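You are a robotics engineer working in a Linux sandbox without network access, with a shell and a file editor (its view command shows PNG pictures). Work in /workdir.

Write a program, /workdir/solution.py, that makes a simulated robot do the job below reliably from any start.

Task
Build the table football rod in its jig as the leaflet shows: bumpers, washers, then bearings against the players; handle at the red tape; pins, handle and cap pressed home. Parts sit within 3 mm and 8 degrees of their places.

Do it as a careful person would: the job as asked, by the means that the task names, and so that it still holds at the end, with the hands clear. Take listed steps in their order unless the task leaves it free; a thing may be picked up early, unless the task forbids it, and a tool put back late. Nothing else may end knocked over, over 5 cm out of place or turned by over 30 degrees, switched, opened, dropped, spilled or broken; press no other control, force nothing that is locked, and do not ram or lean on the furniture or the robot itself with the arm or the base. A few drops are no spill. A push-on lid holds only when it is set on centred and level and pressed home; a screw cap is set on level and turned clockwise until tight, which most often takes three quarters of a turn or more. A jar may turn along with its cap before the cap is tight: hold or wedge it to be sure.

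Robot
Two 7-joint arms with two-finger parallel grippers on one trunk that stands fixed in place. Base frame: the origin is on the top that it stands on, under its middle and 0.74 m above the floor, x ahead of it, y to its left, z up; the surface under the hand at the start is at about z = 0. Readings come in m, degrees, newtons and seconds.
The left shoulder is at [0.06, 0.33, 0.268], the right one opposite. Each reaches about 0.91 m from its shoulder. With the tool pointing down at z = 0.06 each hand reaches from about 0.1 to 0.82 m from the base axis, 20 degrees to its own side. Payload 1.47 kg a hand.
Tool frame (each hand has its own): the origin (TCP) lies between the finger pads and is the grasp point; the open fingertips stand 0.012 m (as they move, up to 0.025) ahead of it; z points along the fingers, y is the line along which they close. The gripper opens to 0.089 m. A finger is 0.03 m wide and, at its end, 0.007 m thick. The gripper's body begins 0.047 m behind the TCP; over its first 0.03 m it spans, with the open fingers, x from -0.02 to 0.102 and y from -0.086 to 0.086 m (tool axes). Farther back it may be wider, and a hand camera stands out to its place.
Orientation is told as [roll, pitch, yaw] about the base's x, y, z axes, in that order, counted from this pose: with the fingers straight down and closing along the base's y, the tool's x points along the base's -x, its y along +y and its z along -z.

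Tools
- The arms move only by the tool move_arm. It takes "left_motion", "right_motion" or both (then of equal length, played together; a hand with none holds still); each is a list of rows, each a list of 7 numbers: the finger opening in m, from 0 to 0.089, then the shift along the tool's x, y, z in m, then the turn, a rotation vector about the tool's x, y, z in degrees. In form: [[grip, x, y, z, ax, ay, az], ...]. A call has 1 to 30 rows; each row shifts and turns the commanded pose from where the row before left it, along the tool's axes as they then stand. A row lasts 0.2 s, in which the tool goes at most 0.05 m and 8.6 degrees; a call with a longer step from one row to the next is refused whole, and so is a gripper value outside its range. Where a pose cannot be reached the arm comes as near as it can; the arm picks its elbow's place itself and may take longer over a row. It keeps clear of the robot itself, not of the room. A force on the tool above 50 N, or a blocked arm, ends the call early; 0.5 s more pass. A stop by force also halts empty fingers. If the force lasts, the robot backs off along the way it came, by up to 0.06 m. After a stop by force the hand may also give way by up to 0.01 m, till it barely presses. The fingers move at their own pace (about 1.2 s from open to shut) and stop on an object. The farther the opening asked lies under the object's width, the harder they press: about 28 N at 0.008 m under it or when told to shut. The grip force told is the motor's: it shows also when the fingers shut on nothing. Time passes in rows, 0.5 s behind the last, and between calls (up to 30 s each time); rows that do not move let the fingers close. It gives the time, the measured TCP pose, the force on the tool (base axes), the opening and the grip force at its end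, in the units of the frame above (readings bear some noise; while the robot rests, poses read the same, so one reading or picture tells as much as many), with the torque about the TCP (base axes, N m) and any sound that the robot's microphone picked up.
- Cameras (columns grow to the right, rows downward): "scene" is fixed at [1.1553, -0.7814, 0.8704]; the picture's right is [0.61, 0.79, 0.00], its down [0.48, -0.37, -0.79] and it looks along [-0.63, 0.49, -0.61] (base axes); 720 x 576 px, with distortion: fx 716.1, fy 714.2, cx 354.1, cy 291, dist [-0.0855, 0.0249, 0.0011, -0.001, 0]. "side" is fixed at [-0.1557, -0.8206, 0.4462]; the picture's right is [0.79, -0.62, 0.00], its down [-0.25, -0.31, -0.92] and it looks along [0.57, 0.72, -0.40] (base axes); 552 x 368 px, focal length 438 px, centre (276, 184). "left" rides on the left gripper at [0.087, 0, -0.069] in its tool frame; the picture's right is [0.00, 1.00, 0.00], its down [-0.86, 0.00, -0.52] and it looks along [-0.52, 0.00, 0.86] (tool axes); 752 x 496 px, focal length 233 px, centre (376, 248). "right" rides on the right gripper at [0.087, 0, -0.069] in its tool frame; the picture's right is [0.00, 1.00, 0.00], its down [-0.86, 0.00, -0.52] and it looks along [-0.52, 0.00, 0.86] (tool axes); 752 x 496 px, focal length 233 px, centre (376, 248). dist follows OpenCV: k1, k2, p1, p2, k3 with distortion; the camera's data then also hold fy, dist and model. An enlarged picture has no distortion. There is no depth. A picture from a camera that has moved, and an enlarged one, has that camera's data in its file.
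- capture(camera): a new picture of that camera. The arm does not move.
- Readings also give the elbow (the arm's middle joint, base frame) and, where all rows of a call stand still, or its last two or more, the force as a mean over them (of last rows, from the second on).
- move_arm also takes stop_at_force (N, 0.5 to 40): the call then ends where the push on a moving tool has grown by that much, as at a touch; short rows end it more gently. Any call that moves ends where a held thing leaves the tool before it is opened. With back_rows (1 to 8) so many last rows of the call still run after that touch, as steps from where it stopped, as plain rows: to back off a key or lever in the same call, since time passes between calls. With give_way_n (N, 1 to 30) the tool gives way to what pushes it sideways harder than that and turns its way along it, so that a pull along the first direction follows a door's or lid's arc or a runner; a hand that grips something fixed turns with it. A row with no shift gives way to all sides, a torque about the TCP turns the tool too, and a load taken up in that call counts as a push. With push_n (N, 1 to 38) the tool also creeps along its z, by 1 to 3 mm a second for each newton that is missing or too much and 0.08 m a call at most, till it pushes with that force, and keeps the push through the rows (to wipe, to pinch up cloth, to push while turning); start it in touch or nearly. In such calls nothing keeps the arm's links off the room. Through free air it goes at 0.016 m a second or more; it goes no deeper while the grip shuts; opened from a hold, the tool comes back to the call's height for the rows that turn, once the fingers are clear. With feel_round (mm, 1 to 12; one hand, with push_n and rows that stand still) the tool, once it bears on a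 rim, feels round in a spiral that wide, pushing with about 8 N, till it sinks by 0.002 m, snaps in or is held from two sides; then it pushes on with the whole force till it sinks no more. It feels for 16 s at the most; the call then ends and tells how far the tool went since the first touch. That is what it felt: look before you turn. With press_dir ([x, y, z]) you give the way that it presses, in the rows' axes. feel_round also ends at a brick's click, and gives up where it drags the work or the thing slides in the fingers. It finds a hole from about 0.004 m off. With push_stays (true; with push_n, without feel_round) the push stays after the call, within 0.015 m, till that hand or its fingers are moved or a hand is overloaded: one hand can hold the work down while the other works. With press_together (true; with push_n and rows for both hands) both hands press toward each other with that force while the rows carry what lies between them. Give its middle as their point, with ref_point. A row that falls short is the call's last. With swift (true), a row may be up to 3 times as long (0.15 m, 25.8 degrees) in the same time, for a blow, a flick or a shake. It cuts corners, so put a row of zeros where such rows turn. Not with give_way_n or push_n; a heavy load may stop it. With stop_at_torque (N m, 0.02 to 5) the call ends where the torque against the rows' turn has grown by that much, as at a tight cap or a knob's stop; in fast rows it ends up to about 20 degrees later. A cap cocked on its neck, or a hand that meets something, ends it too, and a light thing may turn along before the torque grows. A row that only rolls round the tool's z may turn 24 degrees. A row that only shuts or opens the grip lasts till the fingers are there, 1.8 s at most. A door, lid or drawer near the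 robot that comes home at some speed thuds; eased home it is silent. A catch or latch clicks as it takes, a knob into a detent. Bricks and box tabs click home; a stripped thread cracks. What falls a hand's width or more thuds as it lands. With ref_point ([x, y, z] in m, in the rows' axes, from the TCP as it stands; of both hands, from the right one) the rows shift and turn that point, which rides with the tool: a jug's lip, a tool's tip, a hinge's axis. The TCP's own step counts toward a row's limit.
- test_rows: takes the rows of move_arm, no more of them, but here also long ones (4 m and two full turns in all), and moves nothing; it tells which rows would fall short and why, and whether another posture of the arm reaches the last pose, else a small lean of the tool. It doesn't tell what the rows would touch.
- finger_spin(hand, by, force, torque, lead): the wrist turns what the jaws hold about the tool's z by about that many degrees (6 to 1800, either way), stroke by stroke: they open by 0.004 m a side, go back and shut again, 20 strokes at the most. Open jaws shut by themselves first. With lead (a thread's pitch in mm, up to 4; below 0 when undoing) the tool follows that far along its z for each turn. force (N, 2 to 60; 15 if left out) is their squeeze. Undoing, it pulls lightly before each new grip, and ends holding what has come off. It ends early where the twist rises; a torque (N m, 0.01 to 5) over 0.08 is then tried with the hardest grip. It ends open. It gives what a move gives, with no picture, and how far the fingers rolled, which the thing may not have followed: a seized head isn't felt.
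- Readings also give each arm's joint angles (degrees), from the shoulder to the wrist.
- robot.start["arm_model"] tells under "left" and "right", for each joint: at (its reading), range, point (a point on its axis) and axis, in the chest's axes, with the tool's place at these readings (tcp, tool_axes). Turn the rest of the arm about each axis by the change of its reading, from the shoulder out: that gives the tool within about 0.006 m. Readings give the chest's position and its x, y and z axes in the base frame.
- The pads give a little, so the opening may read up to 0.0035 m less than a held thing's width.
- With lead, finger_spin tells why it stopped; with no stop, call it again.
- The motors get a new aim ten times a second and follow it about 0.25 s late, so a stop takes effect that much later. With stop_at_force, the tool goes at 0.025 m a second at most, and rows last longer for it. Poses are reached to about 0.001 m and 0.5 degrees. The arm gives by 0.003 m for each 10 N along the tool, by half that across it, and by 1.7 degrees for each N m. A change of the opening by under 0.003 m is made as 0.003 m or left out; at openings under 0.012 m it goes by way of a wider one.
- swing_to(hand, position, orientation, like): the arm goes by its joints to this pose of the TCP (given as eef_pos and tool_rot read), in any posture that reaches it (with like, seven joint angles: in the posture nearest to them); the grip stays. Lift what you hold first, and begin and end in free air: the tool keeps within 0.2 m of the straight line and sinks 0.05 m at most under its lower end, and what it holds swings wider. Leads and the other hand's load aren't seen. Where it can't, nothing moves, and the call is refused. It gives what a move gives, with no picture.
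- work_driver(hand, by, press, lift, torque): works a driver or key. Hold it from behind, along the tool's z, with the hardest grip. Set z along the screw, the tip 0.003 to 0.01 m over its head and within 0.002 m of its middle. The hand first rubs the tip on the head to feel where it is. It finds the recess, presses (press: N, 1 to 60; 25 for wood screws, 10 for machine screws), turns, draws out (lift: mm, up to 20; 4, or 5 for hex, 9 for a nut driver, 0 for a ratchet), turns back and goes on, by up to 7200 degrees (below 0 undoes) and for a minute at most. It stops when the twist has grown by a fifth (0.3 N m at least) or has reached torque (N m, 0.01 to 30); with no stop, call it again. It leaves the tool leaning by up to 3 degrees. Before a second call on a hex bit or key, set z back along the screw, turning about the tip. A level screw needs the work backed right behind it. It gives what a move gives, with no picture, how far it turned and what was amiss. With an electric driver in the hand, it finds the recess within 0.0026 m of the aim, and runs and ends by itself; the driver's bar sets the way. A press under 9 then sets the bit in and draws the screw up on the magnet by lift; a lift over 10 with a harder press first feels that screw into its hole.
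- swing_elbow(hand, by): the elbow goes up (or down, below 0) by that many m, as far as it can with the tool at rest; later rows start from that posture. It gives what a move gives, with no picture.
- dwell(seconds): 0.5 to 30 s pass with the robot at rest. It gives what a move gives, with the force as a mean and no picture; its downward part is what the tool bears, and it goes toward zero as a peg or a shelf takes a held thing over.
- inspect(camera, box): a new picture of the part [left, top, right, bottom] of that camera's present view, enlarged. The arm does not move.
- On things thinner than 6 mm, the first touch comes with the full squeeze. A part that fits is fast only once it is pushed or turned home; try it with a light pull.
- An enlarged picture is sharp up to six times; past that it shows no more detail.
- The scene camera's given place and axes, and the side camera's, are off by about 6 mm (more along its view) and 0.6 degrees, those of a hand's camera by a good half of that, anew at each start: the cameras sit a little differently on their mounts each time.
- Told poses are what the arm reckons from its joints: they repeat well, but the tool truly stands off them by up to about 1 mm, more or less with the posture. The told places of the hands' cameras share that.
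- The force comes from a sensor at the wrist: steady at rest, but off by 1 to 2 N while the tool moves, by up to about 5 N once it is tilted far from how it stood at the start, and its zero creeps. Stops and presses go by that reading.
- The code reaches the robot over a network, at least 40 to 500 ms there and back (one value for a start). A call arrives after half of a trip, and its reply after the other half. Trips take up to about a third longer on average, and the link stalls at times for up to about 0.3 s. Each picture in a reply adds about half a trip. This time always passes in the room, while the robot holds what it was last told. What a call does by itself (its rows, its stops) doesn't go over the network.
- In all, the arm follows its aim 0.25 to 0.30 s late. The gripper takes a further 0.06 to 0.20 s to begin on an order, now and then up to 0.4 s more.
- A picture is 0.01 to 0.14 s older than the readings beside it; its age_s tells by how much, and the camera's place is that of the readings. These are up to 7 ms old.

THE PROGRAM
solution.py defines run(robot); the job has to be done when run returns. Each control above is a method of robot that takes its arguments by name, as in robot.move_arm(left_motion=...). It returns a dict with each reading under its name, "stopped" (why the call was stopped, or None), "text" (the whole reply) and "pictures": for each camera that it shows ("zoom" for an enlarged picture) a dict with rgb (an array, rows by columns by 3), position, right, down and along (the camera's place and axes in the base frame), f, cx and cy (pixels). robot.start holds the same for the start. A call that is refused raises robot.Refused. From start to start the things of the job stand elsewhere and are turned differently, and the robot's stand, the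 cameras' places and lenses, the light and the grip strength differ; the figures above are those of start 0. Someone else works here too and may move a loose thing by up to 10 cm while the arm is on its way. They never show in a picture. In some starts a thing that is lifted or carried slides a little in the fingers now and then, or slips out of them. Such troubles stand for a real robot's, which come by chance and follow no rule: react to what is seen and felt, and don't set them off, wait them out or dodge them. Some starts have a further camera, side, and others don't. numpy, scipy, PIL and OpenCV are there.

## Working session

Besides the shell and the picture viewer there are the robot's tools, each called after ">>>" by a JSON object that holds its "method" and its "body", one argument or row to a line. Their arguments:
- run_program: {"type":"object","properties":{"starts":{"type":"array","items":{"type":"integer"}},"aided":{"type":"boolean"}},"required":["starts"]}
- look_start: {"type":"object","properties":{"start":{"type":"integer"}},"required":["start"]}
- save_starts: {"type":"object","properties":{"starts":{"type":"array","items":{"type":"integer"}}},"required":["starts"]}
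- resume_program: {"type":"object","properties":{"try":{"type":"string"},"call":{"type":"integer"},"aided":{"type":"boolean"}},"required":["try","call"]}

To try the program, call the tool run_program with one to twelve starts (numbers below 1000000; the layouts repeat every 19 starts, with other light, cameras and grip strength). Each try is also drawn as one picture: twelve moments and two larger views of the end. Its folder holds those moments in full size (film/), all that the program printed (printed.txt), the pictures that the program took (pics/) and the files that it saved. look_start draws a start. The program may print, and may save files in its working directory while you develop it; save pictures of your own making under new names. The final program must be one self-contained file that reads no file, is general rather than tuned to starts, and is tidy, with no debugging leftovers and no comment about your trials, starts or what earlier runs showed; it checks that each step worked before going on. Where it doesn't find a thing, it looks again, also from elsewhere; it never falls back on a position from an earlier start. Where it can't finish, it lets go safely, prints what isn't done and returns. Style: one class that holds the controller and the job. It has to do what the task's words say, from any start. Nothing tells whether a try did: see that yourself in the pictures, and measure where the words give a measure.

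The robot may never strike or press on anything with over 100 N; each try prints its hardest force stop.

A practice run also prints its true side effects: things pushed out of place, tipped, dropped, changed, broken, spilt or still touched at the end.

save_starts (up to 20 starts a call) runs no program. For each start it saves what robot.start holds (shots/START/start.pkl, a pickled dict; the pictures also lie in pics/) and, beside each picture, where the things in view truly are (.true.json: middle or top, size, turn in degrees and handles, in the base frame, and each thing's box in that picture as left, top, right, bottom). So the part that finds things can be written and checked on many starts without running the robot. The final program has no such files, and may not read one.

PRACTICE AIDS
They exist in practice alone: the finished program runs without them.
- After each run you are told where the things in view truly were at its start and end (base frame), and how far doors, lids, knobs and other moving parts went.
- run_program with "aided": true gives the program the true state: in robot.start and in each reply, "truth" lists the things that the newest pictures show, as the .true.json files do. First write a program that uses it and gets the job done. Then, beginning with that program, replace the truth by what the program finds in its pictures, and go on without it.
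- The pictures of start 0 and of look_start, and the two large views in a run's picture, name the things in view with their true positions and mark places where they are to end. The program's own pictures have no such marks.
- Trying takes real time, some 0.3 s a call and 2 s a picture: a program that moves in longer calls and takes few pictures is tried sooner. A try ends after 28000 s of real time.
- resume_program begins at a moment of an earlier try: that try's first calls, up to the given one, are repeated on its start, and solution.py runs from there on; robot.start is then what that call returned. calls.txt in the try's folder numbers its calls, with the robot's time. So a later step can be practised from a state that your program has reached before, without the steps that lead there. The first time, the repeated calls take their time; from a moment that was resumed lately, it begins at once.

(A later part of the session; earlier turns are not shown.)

```bash
cd /workdir && awk '/FOUND washer 1 \[ 307/{f=1} f{print} /DROP washer 1 \[ 299/{exit}' runs/077*/log.txt | grep -vE "pic |swing<|park|CHECKP|inspect|still" | grep -E "pick|PLAN|fit|INHAND|STEP|carry" | sed 's/play<move_all<move<//' | cut -c1-175 | head -50; awk '/FOUND bumper 2/{f=1} f{print} /STEP bumpers True/{exit}' runs/077*/log.txt | grep -E "thread|PLAN|INHAND|STEP|fit bump" | grep -v "travel" | sed 's/play<move_all<move<//' | cut -c1-175 | head -40
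```

```text
  PLAN washer 1 right direct 0.94 w29 dem0.10  tilt15
  PLAN washer 2 right direct 0.66 w29 dem0.00  tilt0
977 1300s play<set_grip<pick<fetch<thread  R p[310.3, -497.9, 155.2] r[-0.2, -23.1, -120.0] F[-0.2, 0.3, 0.0] w49.2/0   
980 1304s play<travel<pick<fetch<thread  R p[195.4, -550.0, 78.3] r[0.2, -29.8, 30.9] F[-0.6, 0.2, 0.2] w49.2/0   
   fit washer v[101] m0.93 [197.1, -548.0, 2.5] h-149.0 d [-0.9, -0.4, 0.0] [0.0, 0.0, 0.2]
   fit washer v[101] m0.93 [197.1, -548.0, 2.5] h-150.2 d [0.6, -0.4, 0.0] [0.0, 0.0, -1.0]
982 1306s settle<pick  R p[194.2, -550.0, 58.8] r[0.2, -29.9, 29.7] F[-0.5, 0.0, 0.3] w49.2/0   
983 1308s shift<pick {'stop_at_force': 4.0} R p[194.2, -550.3, 46.5] r[0.2, -29.9, 29.7] F[-0.5, 0.1, 0.1] w49.2/0   
984 1308s settle<pick  R p[194.1, -550.2, 46.6] r[0.2, -29.9, 29.7] F[-0.5, 0.2, 0.1] w49.2/0   
985 1310s shift<pick {'stop_at_force': 4.0} R p[194.1, -549.7, 28.4] r[0.2, -29.9, 29.7] F[-0.7, 0.0, 0.0] w49.2/0   
986 1311s settle<pick  R p[194.0, -549.7, 28.5] r[0.2, -29.9, 29.7] F[-0.6, 0.1, 0.0] w49.2/0   
987 1313s play<set_grip<pick<fetch<thread  R p[194.0, -550.7, 29.6] r[0.0, -29.9, 29.8] F[-0.7, 1.1, 4.0] w29.1/27   
988 1314s shift<pick  R p[193.1, -551.8, 32.8] r[0.1, -29.9, 29.7] F[-1.9, -0.1, 7.1] w19.2/2  STOP stopped in row 2 (right hand): the force on the tool passed its limit at 50
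STEP washers Lost
  PLAN washer 1 right direct 0.86 w29 dem0.10  tilt150
  PLAN washer 2 right direct 0.66 w29 dem0.00  tilt0
1004 1340s play<set_grip<pick<fetch<thread  R p[200.4, -556.7, 154.9] r[-0.1, -23.1, 120.1] F[-0.7, 0.1, -0.5] w49.2/0   
1006 1342s play<travel<pick<fetch<thread  R p[201.3, -549.2, 78.5] r[0.2, -29.8, 61.9] F[-0.7, 0.1, 0.0] w49.2/0   
   fit washer v[106] m0.95 [202.0, -546.7, 2.5] h121.4 d [-0.9, -0.9, 0.0] [0.0, 0.0, -0.7]
   fit washer v[106] m0.95 [202.0, -546.7, 2.5] h130.8 d [0.6, -0.9, 0.0] [-0.0, -0.0, 0.7]
1008 1344s settle<pick  R p[200.3, -550.1, 58.5] r[0.1, -29.8, 61.5] F[-0.5, -0.1, 0.0] w49.2/0   
1009 1345s shift<pick {'stop_at_force': 4.0} R p[200.3, -550.5, 46.2] r[0.2, -29.8, 61.5] F[-0.6, 0.3, -0.1] w49.2/0   
1010 1346s settle<pick  R p[200.2, -550.5, 46.3] r[0.1, -29.8, 61.5] F[-0.8, 0.3, -0.2] w49.2/0   
1015 1351s shift<pick {'stop_at_force': 4.0} R p[200.4, -550.1, 28.8] r[0.2, -29.8, 61.5] F[-0.6, 0.2, -0.3] w49.2/0   
1016 1352s settle<pick  R p[200.4, -550.2, 28.9] r[0.1, -29.8, 61.5] F[-0.6, 0.2, -0.4] w49.2/0   
1017 1354s play<set_grip<pick<fetch<thread  R p[200.5, -551.5, 31.0] r[-0.1, -30.0, 61.5] F[-1.1, -0.6, 5.1] w26.8/16   
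1018 1356s shift<pick  R p[200.3, -549.9, 40.8] r[0.1, -30.0, 61.5] F[-0.7, 0.4, -0.4] w17.6/0  STOP stopped in row 3 (right hand): the held thing left the tool; the commanded
STEP washers Lost
  PLAN washer 1 right direct 0.86 w29 dem0.10  tilt120
  PLAN washer 2 right direct 0.66 w29 dem0.00  tilt0
1034 1382s play<set_grip<pick<fetch<thread  R p[207.2, -551.8, 155.1] r[0.1, -23.2, 120.2] F[-0.7, 0.3, -0.6] w48.8/0   
1036 1383s play<travel<pick<fetch<thread  R p[207.0, -541.3, 78.6] r[-0.1, -29.9, 157.5] F[-0.5, 0.2, -0.7] w48.8/0   
   fit washer v[111] m0.95 [204.8, -539.7, 2.5] h126.8 d [0.7, 0.2, 0.0] [0.0, 0.0, -0.6]
   fit washer v[111] m0.94 [204.8, -539.8, 2.5] h119.1 d [0.7, 0.1, 0.0] [-0.0, -0.0, -0.3]
1038 1385s settle<pick  R p[207.9, -541.0, 58.9] r[-0.1, -29.8, 156.9] F[-0.7, 0.1, -0.7] w48.8/0   
1045 1391s shift<pick {'stop_at_force': 4.0} R p[208.0, -541.3, 46.6] r[-0.1, -29.8, 156.9] F[-0.7, 0.2, -0.7] w48.8/0   
1046 1392s settle<pick  R p[208.0, -541.3, 46.7] r[-0.1, -29.8, 157.0] F[-0.5, 0.2, -0.7] w48.8/0   
1047 1394s shift<pick {'stop_at_force': 4.0} R p[207.9, -541.5, 28.8] r[-0.1, -29.8, 156.9] F[-0.7, 0.3, -0.5] w48.8/0   
1048 1395s settle<pick  R p[208.0, -541.5, 28.9] r[-0.1, -29.8, 156.9] F[-0.8, 0.5, -0.4] w48.8/0   
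1049 1397s play<set_grip<pick<fetch<thread  R p[208.0, -541.6, 29.1] r[0.0, -29.8, 156.9] F[-0.6, 0.5, -0.4] w29.1/27   
1050 1398s shift<pick  R p[208.0, -541.9, 40.2] r[-0.1, -29.8, 157.0] F[-0.8, 0.1, -0.7] w29.1/27   
1051 1399s shift<pick  R p[207.8, -541.4, 78.2] r[-0.1, -29.8, 157.0] F[-1.1, 0.2, -0.5] w29.1/27   
1054 1404s play<travel<carry<thread<fit_pair  R p[300.2, -537.8, 99.5] r[-49.3, 48.7, -131.4] F[-1.2, 0.1, -0.7] w29.1/28   
  PLAN bumper 1 right direct 0.56 w26 dem0.00  tilt0
  PLAN bumper 2 right direct 1.05 w26 dem0.00  tilt15
675 901s play<set_grip<pick<fetch<thread  R p[168.4, -593.8, 154.6] r[0.1, -23.1, -0.1] F[-0.2, -0.2, 0.0] w46.4/0   
   fit bumper v[76] m0.90 [176.4, -592.6, 11.0] h31.1 d [0.8, 0.1, 0.0] [0.0, -0.0, -0.7]
   fit bumper v[76] m0.90 [176.4, -592.6, 11.0] h31.1 d [0.8, 0.1, 0.0] [0.0, -0.0, -0.7]
685 914s play<set_grip<pick<fetch<thread  R p[183.1, -592.8, 30.6] r[0.0, -20.0, -178.7] F[-0.1, -0.1, -0.4] w24.8/6   
   fit bumper v[77] m0.80 [307.6, -524.6, 94.5] h89.6 d [-0.7, -0.3, 0.7] [0.0, 0.2, -0.0]
   fit bumper v[77] m0.89 [306.8, -523.3, 92.3] h90.7 d [-2.5, -0.5, 2.7] [0.0, 3.2, -0.1]
  INHAND bumper ok [-2.5 -0.5  2.7] 3.8
694 924s bring<thread {'stop_at_force': 5.0} R p[310.8, -550.5, 79.6] r[-44.2, 67.8, -132.3] F[-0.5, -0.3, -0.4] w24.8/6   
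698 929s bring<thread {'stop_at_force': 5.0} R p[311.4, -545.9, 54.6] r[-44.2, 67.8, -132.3] F[-0.5, -0.4, -0.3] w24.8/5   
703 936s shift<thread {'stop_at_force': 6.0} R p[311.7, -531.8, 55.1] r[-44.0, 67.7, -132.0] F[-0.7, -3.0, -0.6] w24.4/5   
   fit bumper v[78] m0.36 [308.4, -510.9, 44.7] h89.9 d [-1.5, -0.2, 0.1] [0.0, 0.3, -0.0]
   fit bumper v[78] m0.89 [309.8, -514.8, 49.4] h96.6 d [3.1, -0.1, -3.8] [0.0, 0.3, 0.0]
  INHAND bumper SLID [ 2.2 -0.1 -5. ] 23.7
705 938s shift<thread  R p[311.9, -545.8, 55.3] r[-44.1, 67.7, -132.2] F[-0.8, 0.0, -0.2] w24.4/6   
706 938s shift<thread  R p[311.3, -544.3, 104.5] r[-44.0, 67.7, -132.1] F[-0.5, 0.0, -0.5] w24.4/5   
   fit bumper v[79] m0.90 [139.9, -0.0, 61.8] h163.9 d [0.5, 0.2, -0.4] [-0.0, -0.2, -0.0]
   fit bumper v[79] m0.65 [138.7, -0.7, 59.7] h130.0 d [-1.0, 0.3, 0.0] [-0.0, -0.0, -0.0]
  INHAND bumper ok [ 0.5  0.2 -0.4] 0.2
STEP bumpers False snaps 3
  PLAN bumper 1 right direct 0.56 w26 dem0.00  tilt0
  PLAN bumper 2 right direct 0.97 w26 dem0.00  tilt15
728 971s play<set_grip<pick<fetch<thread  R p[138.7, -2.4, 78.0] r[-0.1, 7.5, -148.9] F[-0.1, 0.0, 0.1] w46.4/0   
   fit bumper v[80] m0.90 [141.4, 0.1, 11.0] h62.1 d [1.2, 0.4, 0.0] [-0.0, 0.0, 1.0]
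   fit bumper v[80] m0.90 [141.4, 0.1, 11.0] h67.2 d [-0.3, -1.1, 0.0] [-0.0, -0.0, -1.9]
737 982s play<set_grip<pick<fetch<thread  R p[147.3, 3.5, 30.3] r[0.0, -20.2, -147.9] F[-0.2, 0.3, -0.1] w24.4/6   
   fit bumper v[81] m0.87 [308.0, -524.8, 94.2] h90.0 d [-1.0, -0.1, 0.8] [0.0, 0.3, -0.0]
   fit bumper v[81] m0.88 [308.0, -524.3, 93.2] h90.4 d [-0.4, -0.3, 1.2] [0.0, -7.8, -0.1]
  INHAND bumper ok [-1.  -0.1  0.8] 0.3
754 1004s bring<thread {'stop_at_force': 5.0} R p[311.1, -548.7, 79.3] r[-37.1, 64.8, -124.5] F[-0.7, -0.3, -0.4] w24.4/6   
756 1007s bring<thread {'stop_at_force': 5.0} R p[311.8, -544.2, 54.4] r[-37.5, 65.0, -124.8] F[-0.6, -0.1, -0.4] w24.4/6   
764 1017s shift<thread {'stop_at_force': 6.0} R p[310.5, -527.8, 53.8] r[-37.5, 64.9, -124.8] F[-0.4, 0.2, -0.7] w25.6/8   
   fit bumper v[82] m0.03 [308.1, -508.9, 44.9] h90.0 d [-0.1, 0.0, -0.1] [-0.0, 0.0, 0.0]
   fit bumper v[82] m0.47 [308.0, -510.9, 37.7] h94.2 d [-0.4, -0.2, -1.7] [0.0, -1.6, -0.0]
  INHAND bumper SLID [-7.3  1.7  0.5] 15.6
766 1018s shift<thread  R p[310.2, -546.6, 54.0] r[-37.4, 64.9, -124.7] F[-0.7, 0.3, -0.6] w26.0/10   
767 1020s shift<thread  R p[310.5, -546.4, 103.4] r[-37.6, 64.9, -124.9] F[-0.9, 0.1, -0.9] w26.0/10   
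   fit bumper v[83] m0.45 [140.7, 0.1, 61.4] h-163.1 d [1.1, -0.1, -0.7] [0.0, -0.5, -0.0]
   fit bumper v[83] m0.39 [140.2, -0.4, 60.8] h157.8 d [0.4, 0.0, 0.0] [-0.0, 0.0, 0.0]
```

```bash
cd /workdir && ls && wc -l src/*.py && cat build.sh
```

```text
__pycache__
build.sh
c.sh
cal0_0.npy
cal0_1.npy
dev.py
dev_a.py
dev_collect.py
dev_d.py
dev_r.py
dev_t.py
e1.py
e2.py
e3.py
ed.py
kin.py
lg.sh
lib0.py
mont.py
off.py
pics
runs
shots
solution.py
src
src_bak1
src_bak2
src_bak3
src_bak4
src_bak5
src_bak6
start0
t1.py
t10.py
t11.py
t12.py
t13.py
t14.py
t15.py
t16.py
t17.py
t18.py
t19.py
t2.py
t20.py
t21.py
t22.py
t23.py
t24.py
t25.py
t26.py
t27.py
t28.py
t29.py
t3.py
t30.py
t31.py
t32.py
t33.py
t34.py
t35.py
t36.py
t4.py
t5.py
t6.py
t7.py
t8.py
t9.py
top.py
tr.py
v.py
vw.py
   158 src/a_head.py
   192 src/b_shapes.py
   313 src/b_sight.py
   396 src/c_motion.py
   303 src/d_vision.py
   341 src/e_handling.py
   425 src/f_job.py
     4 src/z_run.py
  2132 total
#!/bin/bash
# build.sh [dev files...]  -> solution.py
cd /workdir; cat src/[a-y]_*.py "$@" > solution.py; python3 -m py_compile solution.py
```

```bash
cd /workdir && cat src/a_head.py src/b_shapes.py
```

```text
"""Builds the table football rod in its jig with two arms and their hand cameras."""

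from contextlib import suppress
from functools import lru_cache
from itertools import product
from types import SimpleNamespace

import cv2
import numpy as np
from scipy.optimize import least_squares
from scipy.spatial import ConvexHull
from scipy.spatial.transform import Rotation

HANDS = ("left", "right")
SIDE = {"left": 1.0, "right": -1.0}
OTHER = {"left": "right", "right": "left"}
X, Y, Z = np.eye(3)
MM = 0.001
MAX_OPENING = 0.089


def unit(vector):
    return np.asarray(vector, float) / np.linalg.norm(vector)


def turn(axis, degrees):
    return Rotation.from_rotvec(np.multiply.outer(degrees, unit(axis)), degrees=True).as_matrix()


def heading(vector):
    return np.degrees(np.arctan2(vector[..., 1], vector[..., 0]))


def wrap(degrees, period=360.0):
    return (degrees + period / 2) % period - period / 2


def attitude(yaw, pitch=0.0, roll=0.0):
    """Tool axes as columns. A positive pitch raises the camera's side of the hand."""
    return turn(Z, yaw) @ turn(Y, pitch) @ turn(X, roll) @ np.diag([-1.0, 1.0, -1.0])


def frame(position=(0.0, 0.0, 0.0), axes=np.eye(3)):
    """A pose, or a stack of them, as 4 by 4 matrices."""
    position = np.asarray(position, float)
    pose = np.zeros(np.broadcast_shapes(position.shape[:-1], axes.shape[:-2]) + (4, 4))
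    pose[..., :3, :3], pose[..., :3, 3], pose[..., 3, 3] = axes, position, 1.0
    return pose


def spot(pose):
    return pose[..., :3, 3]


def axis(pose, index):
    return pose[..., :3, index]


def placed(pose, points):
    """Points of a frame, told in the frame that its pose is told in."""
    return np.asarray(points, float) @ np.swapaxes(pose[..., :3, :3], -1, -2) + (
        spot(pose)[..., None, :] if pose.ndim > 2 else spot(pose))


def inverse(pose):
    return np.linalg.inv(pose)


def shifted(pose, offset):
    return frame(offset) @ pose


def turned_about(pose, point, degrees, direction=Z):
    return frame(point, turn(direction, degrees)) @ shifted(pose, -np.asarray(point))


def level_axes(pose):
    return turn(Z, heading(axis(pose, 0)))


def upright(pose):
    return abs(axis(pose, 0)[2]) > 0.9


def slope(vector):
    return float(np.degrees(np.arcsin(np.clip(vector[2], -1.0, 1.0))))


def angle_between(first, second):
    return float(np.degrees(np.linalg.norm(Rotation.from_matrix(first[:3, :3].T @ second[:3, :3]).as_rotvec())))


def apart(first, second, distance, degrees):
    return np.linalg.norm(spot(first) - spot(second)) > distance or angle_between(first, second) > degrees


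def tip_reach(opening):
    """How far the fingertips stand ahead of the TCP at this opening."""
    return float(np.interp(opening, [0.0, 0.016, 0.032, 0.045, 0.06, 0.089],
                           [0.0241, 0.0249, 0.0246, 0.0235, 0.021, 0.0122]))


def lattice(low, high, spacing):
    """Points on the faces of a box."""
    counts = np.ceil(np.abs(np.subtract(high, low)) / spacing).astype(int) + 1
    lines = [np.linspace(*line) for line in zip(low, high, counts)]
    points = np.stack(np.meshgrid(*lines), -1).reshape(-1, 3)
    return points[(np.isclose(points, low) | np.isclose(points, high)).any(1)]


def hand_cloud(opening):
    """Points on the gripper in the tool frame, and the room that each of them needs."""
    half, tip = opening / 2 / MM, tip_reach(opening) / MM
    finger = [((-11, half, tip - 4), (11, half + 7, tip), (4, 4, 4), 0),
              ((-15, half, tip - 34), (15, half + 7, tip - 4), (4, 8, 8), 0),
              ((-9, half + 7, tip - 42), (9, half + 13.5, tip - 8), (5, 9, 9), 0),
              ((-14, half + 4, tip - 58), (14, half + 22, tip - 42), 14, 2),
              ((-16, 10, -47), (16, 52 + half * 0.6, tip - 58), 20, 3),
              ((-22, 10, -77), (30, 66 + half * 0.45, -47), 26, 4),
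              ((30, 12, -100), (102, 46, -50), 25, 4),
              ((-43, 12, -150), (43, 45, -64), 29, 4)]
    points = [lattice(low, high, spacing) for low, high, spacing, _ in finger]
    room = np.concatenate([np.full(len(part), row[3]) for part, row in zip(points, finger)])
    points = np.concatenate(points)
    return np.concatenate([points, points * [1, -1, 1]]) * MM, np.tile(room, 2) * MM


def lowest_tip(pose, opening):
    """The height of the lowest corner of the fingertips."""
    corners = [(x, y * (opening / 2 + 0.008), tip_reach(opening) - z) for x, z in FINGERTIP for y in (-1, 1)]
    return placed(pose, corners)[:, 2].min()


def project(view, points):
    local = (np.asarray(points, float) - spot(view.pose)) @ view.pose[:3, :3]
    return view.centre + view.f * local[..., :2] / np.maximum(local[..., 2:], 1e-4)


def sight(view, pixels):
    flat = (np.asarray(pixels, float) - view.centre) / view.f
    return np.concatenate([flat, np.ones_like(flat[..., :1])], -1) @ view.pose[:3, :3].T


def on_plane(view, pixels, origin, normal=Z):
    """Where the lines of sight meet a plane."""
    rays, eye = sight(view, pixels), spot(view.pose)
    return eye + rays * (((origin - eye) @ normal) / (rays @ normal))[..., None]


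def twist(values):
    """The pose that a shift and a rotation vector stand for."""
    return frame(values[:3], Rotation.from_rotvec(values[3:]).as_matrix())


def told_pose(picture):
    axes = np.column_stack([picture["right"], picture["down"], picture["along"]])
    return frame(picture["position"], Rotation.from_matrix(axes).as_matrix())


def piece(colour, corners, solid=True, radius=0.0):
    """A convex piece of a drawing, from its corners in mm. Markings are not solid."""
    corners = np.array(corners, float) * MM
    low, high = corners.min(0), corners.max(0)
    return SimpleNamespace(colour=colour, corners=corners, solid=solid, radius=radius * MM, low=low, high=high,
                           middle=(low + high) / 2, planes=np.unique(ConvexHull(corners).equations.round(7), axis=0))


def block(colour, x, y, z, solid=True):
    x, y, z = [(-side, side) if np.isscalar(side) else side for side in (x, y, z)]
    return piece(colour, [(a, b, c) for a in x for b in y for c in z], solid)


def gap_to(pose, part, point):
    """From the box round a piece to a point, in the piece's axes."""
    local = (point - spot(pose)) @ pose[:3, :3]
    return local - np.clip(local, part.low, part.high)


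def circle(radius, count=28):
    angles = np.linspace(0.0, 2 * np.pi, count, endpoint=False)
    return radius * np.column_stack([np.cos(angles), np.sin(angles)])


def turned(colour, profile, z=0.0, solid=True):
    """A piece that is round about x, from pairs of x and radius."""
    corners = [(x, a, z + b) for x, radius in profile for a, b in circle(radius)]
    return piece(colour, corners, solid, max(radius for _, radius in profile))


def dot(colour, x, y, z, radius):
    return piece(colour, [(x + a, y + b, z + c) for a, b in circle(radius, 20) for c in (-0.1, 0.1)], False)


def jaws(profile):
    """The two halves of a V block, from pairs of x and z."""
    return [piece("yellow", [(sign * x, y, z) for x, z in profile for y in (-19.8, 19.8)]) for sign in (-1, 1)]


def corners_of(kind, pose=np.eye(4)):
    return placed(pose, np.concatenate([part.corners for part in DRAWINGS[kind]]))


def extent(kind):
    """The middle of a thing in its own frame, and the radius round it."""
    corners = corners_of(kind)
    middle = (corners.min(0) + corners.max(0)) / 2
    return middle, float(np.linalg.norm(corners - middle, axis=1).max())


def askew(kind, pose):
    """Whether a part that has a right way up lies otherwise."""
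    return kind in HALVES and slope(axis(pose, 2)) < 84.0


def half_length(kind):
    return max(part.high[0] for part in DRAWINGS[kind])


# The kit. Players and chests have their origin under the pin hole and x toward the head; round parts
# have x along their axis, toward the pin's point and toward the mouth of the cap and of the handle.
STATIONS = (-170, 0, 170)
SCREWS = np.array([(x, y, 12.0) for x in (-62.0, 38.0) for y in (-85.0, 85.0)]) * MM
NESTS = [(kind, x, y, wide, long) for x in (-34, 34)
         for kind, y, wide, long in (("bumper", 117, 17, 15), ("washer", 69, 18.5, 6.5), ("bearing", 21, 23.5, 18))]
NESTS += [("cap", 34, -52, 15, 15), ("handle", -34, -80, 19, 59)]
MARKINGS = [turned("red", [(-365, 8.1), (-345, 8.1)], solid=False)] + [dot("black", x, 0, 8, 2.6) for x in STATIONS]
DRAWINGS = {
    "player": [block("yellow", 20, 15, (0, 6.5)), *jaws([(4.6, 6.5), (4.6, 9.3), (10.2, 15), (20, 15), (20, 6.5)]),
               dot("black", 0, 0, 6.5, 2.8), block("white", (-35.4, -20.7), 12.5, (8, 23.6)),
               block("yellow", (-58.8, -35.4), 8.4, (11, 20)), block("black", (-72.3, -58.8), 10.6, (9.5, 22)),
               turned("skin", [(24, 6), (30, 10), (37.6, 10.2)], 15.5),
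               turned("hair", [(37.6, 10.5), (42.5, 9), (46.2, 4)], 15.5)],
    "chest": [*jaws([(4.6, 8), (4.6, 5.6), (10.2, 0), (19.8, 0), (19.8, 8)]), block("yellow", 19.8, 14.8, (8, 13.7)),
              dot("black", 0, 0, 13.7, 2.9), block("white", 18.8, (8, 12), (13.6, 13.8), False),
              block("white", 18.8, (-12, -8), (13.6, 13.8), False)],
    "pin": [turned("black", [(-4, 5.3), (-3.2, 6), (4, 6)]), turned("steel", [(4, 2.15), (31.3, 2.15), (33, 1)])],
    "bumper": [turned("black", [(-11, 13), (11, 13)])],
    "washer": [turned("white", [(-2.5, 14.5), (2.5, 14.5)])],
    "bearing": [turned("blue", [(-14, 19.6), (-10.8, 19.6)]), turned("blue", [(-10.8, 14), (10.8, 14)]),
                turned("blue", [(10.8, 19.6), (14, 19.6)])],
    "cap": [turned("grey", [(-10.8, 11.1), (10.8, 11.1)])],
    "handle": [turned("black", [(-54.5, 14.8), (54.5, 14.8)])],
    "rod": [turned("steel", [(x, 7.9), (x + 110, 7.9)]) for x in range(-440, 440, 110)] + MARKINGS,
    "markings": MARKINGS,
    "gleam": [turned("steel", [(x, 6.4), (x + 55, 6.4)]) for x in range(-440, 440, 55)] + MARKINGS[:1],
    "rest": [block("wood", 15, 25, (0, 14))] + [block("wood", x, 10, (14, 26)) for x in ((-15, -9), (9, 15))],
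    "jig": [block("wood", (-73, 60), 215, (0, 12))]
           + [block("wood", 24, (y - 19, y + 19), (12, 30)) for y in STATIONS]
           + [block("wood", (51, 59), (y - 10, y + 10), (12, 47)) for y in STATIONS],
    "screw": [dot("screw", 0, 0, 0, 4)],
    "tray": [block("wood", 66, 142, (0, 6))]
            + [block("wood", (x - wide, x + wide), (y - long, y + long), (6, 11)) for _, x, y, wide, long in NESTS],
    "pin block": [block("wood", 14, 58, (0, 20))] + [dot("black", 0, y, 20, 3) for y in (-36, 0, 36)]
                 + [dot("screw", 0, y, 20, 4) for y in (-51, 51)],
    "dish": [piece("white", [(x + 22 * np.sign(x), y + 22 * np.sign(y), z) for x, y in circle(10, 18) @ turn(Z, 5)[:2, :2]
                             for z in (2, 18)]),
             turned("white", [(x, y) for x, y in circle(17.5, 18) if y > 1], 20.5)],
    "leaflet": [piece("white", [(x, y, z) for x, z in ((0, 0), (148, 264), (148, 0)) for y in (-210, 210)])],
}
COLOURS = {"table": (112, 74, 68), "wood": (187, 152, 95), "yellow": (215, 180, 45), "white": (225, 225, 225),
           "black": (24, 21, 21), "blue": (50, 90, 170), "grey": (130, 130, 133), "steel": (150, 145, 145),
           "screw": (150, 150, 155), "skin": (225, 175, 140), "hair": (55, 38, 32), "red": (200, 40, 35)}
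SHADES = {"washer": (0.0, 0.35, 0.65)}

# How many of each there are, the mark of a sure match, and the patch that gives one away: its colours,
# its size and its place on the thing (mm).
KIT = {kind: SimpleNamespace(count=count, sure=sure, colours=colours.split(), size=size, patch=patch)
       for kind, count, sure, colours, size, patch in (
           ("jig", 1, 0.4, "wood", (133, 430), (-6.5, 0, 12)),
           ("leaflet", 1, 0.5, "white", (30, 400), (15, 0, 20)),
           ("tray", 1, 0.4, "wood", (132, 284), (0, 0, 6)),
           ("rod", 1, 0.4, "red", (14, 18), (-355, 0, 0)),
           ("player", 3, 0.36, "yellow wood", (34, 34), (0, 0, 10)),
           ("chest", 3, 0.36, "yellow wood white", (38, 38), (0, 0, 10)),
           ("pin block", 1, 0.45, "wood", (28, 116), (0, 0, 20)),
           ("rest", 2, 0.45, "wood", (30, 50), (0, 0, 14)),
           ("dish", 1, 0.4, "white grey", (60, 60), (0, 0, 18)),
           ("bearing", 2, 0.45, "blue", (28, 28), (0, 0, 0)),
           ("handle", 1, 0.5, "black", (100, 100), (0, 0, 0)),
           ("bumper", 2, 0.6, "black", (22, 22), (0, 0, 0)),
           ("washer", 2, 0.55, "white grey", (14, 14), (0, 0, 0)),
           ("cap", 1, 0.42, "grey", (18, 18), (0, 0, 0)),
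           ("pin", 3, 0.58, "black", (9, 9), (0, 0, 0)))}
FIXTURES = ("jig", "leaflet", "tray", "pin block", "rest", "dish")
IN_TRAY = ("bumper", "washer", "bearing", "cap", "handle")
HALVES = ("player", "chest")
ONE_WAY = ("cap", "handle")

# For the larger things, the turns that are tried (to either side, and their step) and the shifts (m).
SWEEPS = {"jig": (12.0, 1.5, 0.02), "leaflet": (9.0, 3.0, 0.08), "tray": (12.0, 2.0, 0.02), "rod": (6.0, 0.5, 0.006),
          "pin block": (12.0, 4.0, 0.012), "rest": (6.0, 6.0, 0.018), "dish": (45.0, 10.0, 0.01),
          "handle": (180.0, 10.0, 0.02)}

# How the parts lie when they are the right way up, and how those stand that have fallen on an end.
LIES = {kind: frame() for kind in KIT}
LIES.update({kind: frame(Z * DRAWINGS[kind][0].high[2], turn(Z, -90.0 if kind == "cap" else 90.0)) for kind in IN_TRAY},
            pin=frame(Z * 0.0065, turn(Y, 8.0)), rod=frame(Z * 0.022, turn(Z, 90.0)))
UPENDED = {kind: frame(Z * half_length(kind), turn(Y, 90.0)) for kind in IN_TRAY[:4]}
END_FOR_END = frame(axes=turn(Z, 180.0))

# The rolls and turns after which a part looks much the same.
VARIANTS = {"player": list(product(range(0, 360, 90), [0])), "chest": list(product((0, 180), (0, 90)))}

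# Ways to take a part that lies with its x level: the closing line's turn from its y, its width there,
# the gripped spot along x and up, how far the tips pass it, the least height of the tips over the
# table (all mm), the hand's pitches, how far off the pad's middle the spot may be, and a demerit.
# A part sits exactly in the jaws only in the way without demerit; the others serve to fetch it out.
LEANS = (0, -15, 15, -30, 30)
GRIPS = {
    "player": [(0, 40, (0, 10), 7, 1.5, LEANS, 0, 0.0), (0, 25, (-39, 16), 7, 1.5, LEANS[:3], 0, 0.15),
               (0, 21, (-66, 16), 7, 1.5, LEANS, 8, 0.4)],
    "chest": [(0, 30, (0, 12), 3.2, 8.8, (0,), 0, 0.0), (0, 40, (0, 5), 4, 1, LEANS, 8, 0.1),
              (90, 40, (0, 7), 5, 1, LEANS, 8, 0.1)],
    "pin": [(0, 12, (0, 0), 5, 0.8, (-8, 0, -15), 0, 0.0), (0, 4.3, (24, 0), 2.4, 0.8, LEANS[:3], 0, 0.3),
            (0, 4.3, (29, 0), 1.8, 0.8, LEANS[3:], 0, 0.35)]
           + [(yaw, 12, (0, 0), 3.2, 0.8, LEANS + (-45, 45), 8, 0.1 + abs(yaw) / 120) for yaw in (0, 15, -15, 30, -30)]
           + [(yaw, 8.4, (0, -0.6), -2.0, 0.8, (0, -10, 10, -16, 16, -21, 21, -26, 26, -32, 32, -38, 38), 10.5,
               0.3 + abs(yaw - 90) / 100) for yaw in range(66, 115, 6)],
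    "bumper": [(0, 26, (0, 0), 6, 1.5, LEANS, 0, 0.0)],
    "washer": [(0, 29, (0, 0), 7, 1.5, LEANS, 0, 0.0)],
    "bearing": [(0, 39, (0, 0), 9, 1.5, LEANS, 0, 0.0)],
    "cap": [(0, 22, (0, 0), 5, 1.5, LEANS, 0, 0.0)],
    "handle": [(0, 30, (0, 0), 7, 1.5, LEANS, 0, 0.0)],
}
UPENDED_GRIPS = {kind: [(yaw, GRIPS[kind][0][1], (0, 0), depth, 0.8, (-20, -30), aside, 0.0) for yaw in range(0, 180, 30)]
                 for kind, depth, aside in (("bumper", 5, 0), ("washer", 2, 9), ("bearing", 9, 0), ("cap", 5, 0))}
SQUEEZE = {"bumper": 0.003}
HOVER = 0.05
DESCENT = (0.009, 0.018, 0.028, 0.04)
ARM_ROOM = 0.128
FREE_HOP, LOADED_HOP = (50, 50, 50, 60, 90, 90, 170), (18, 18, 18, 24, 30, 30, 60)
FAIR, TIGHT = 0.2, 0.12

# Places in the jig and on the rod (m): heights over the table, and distances from the rod's middle.
PLAYER_FLOOR, ROD_HEIGHT, CHEST_TOP = 0.030, 0.0455, 0.060
ROD_END = 0.440
SEATS = {"bumper": 0.201, "washer": 0.2145, "bearing": 0.231, "cap": 0.435, "handle": 0.425}
THREAD = {"bumper": 0.026, "washer": 0.02, "bearing": 0.03, "cap": 0.0145, "handle": 0.066}
ON_ROD = (3, 0.5, 0.3, 0, 0.5, 0.5)
FINGER_EDGE = 0.015
FINGERTIP = ((-0.015, 0.004), (-0.011, 0.0), (0.011, 0.0), (0.015, 0.004))
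PRESS, PUSH_FITS = 34.0, 5
GIVE = 0.0003
PECKS = ((0, 0), (0, 1.3), (0, -1.3), (-1.3, 0), (1.3, 0), (0, 2.6), (0, -2.6), (-1.3, 1.3), (-1.3, -1.3), (1.3, 1.3),
         (1.3, -1.3), (-2.6, 0), (2.6, 0))

# Where the hands stand to look over the table: how far ahead, how far to their sides, and their pitch.
YAWS, SLANTS = range(0, 360, 30), (0.0, 15.0, 30.0)
STANDS = ((0.42, 0.25, 12.0), (0.25, 0.18, 0.0))
OTHER_STANDS = ((0.34, 0.14, 12.0), (0.42, 0.42, 12.0), (0.26, 0.34, 0.0))
```

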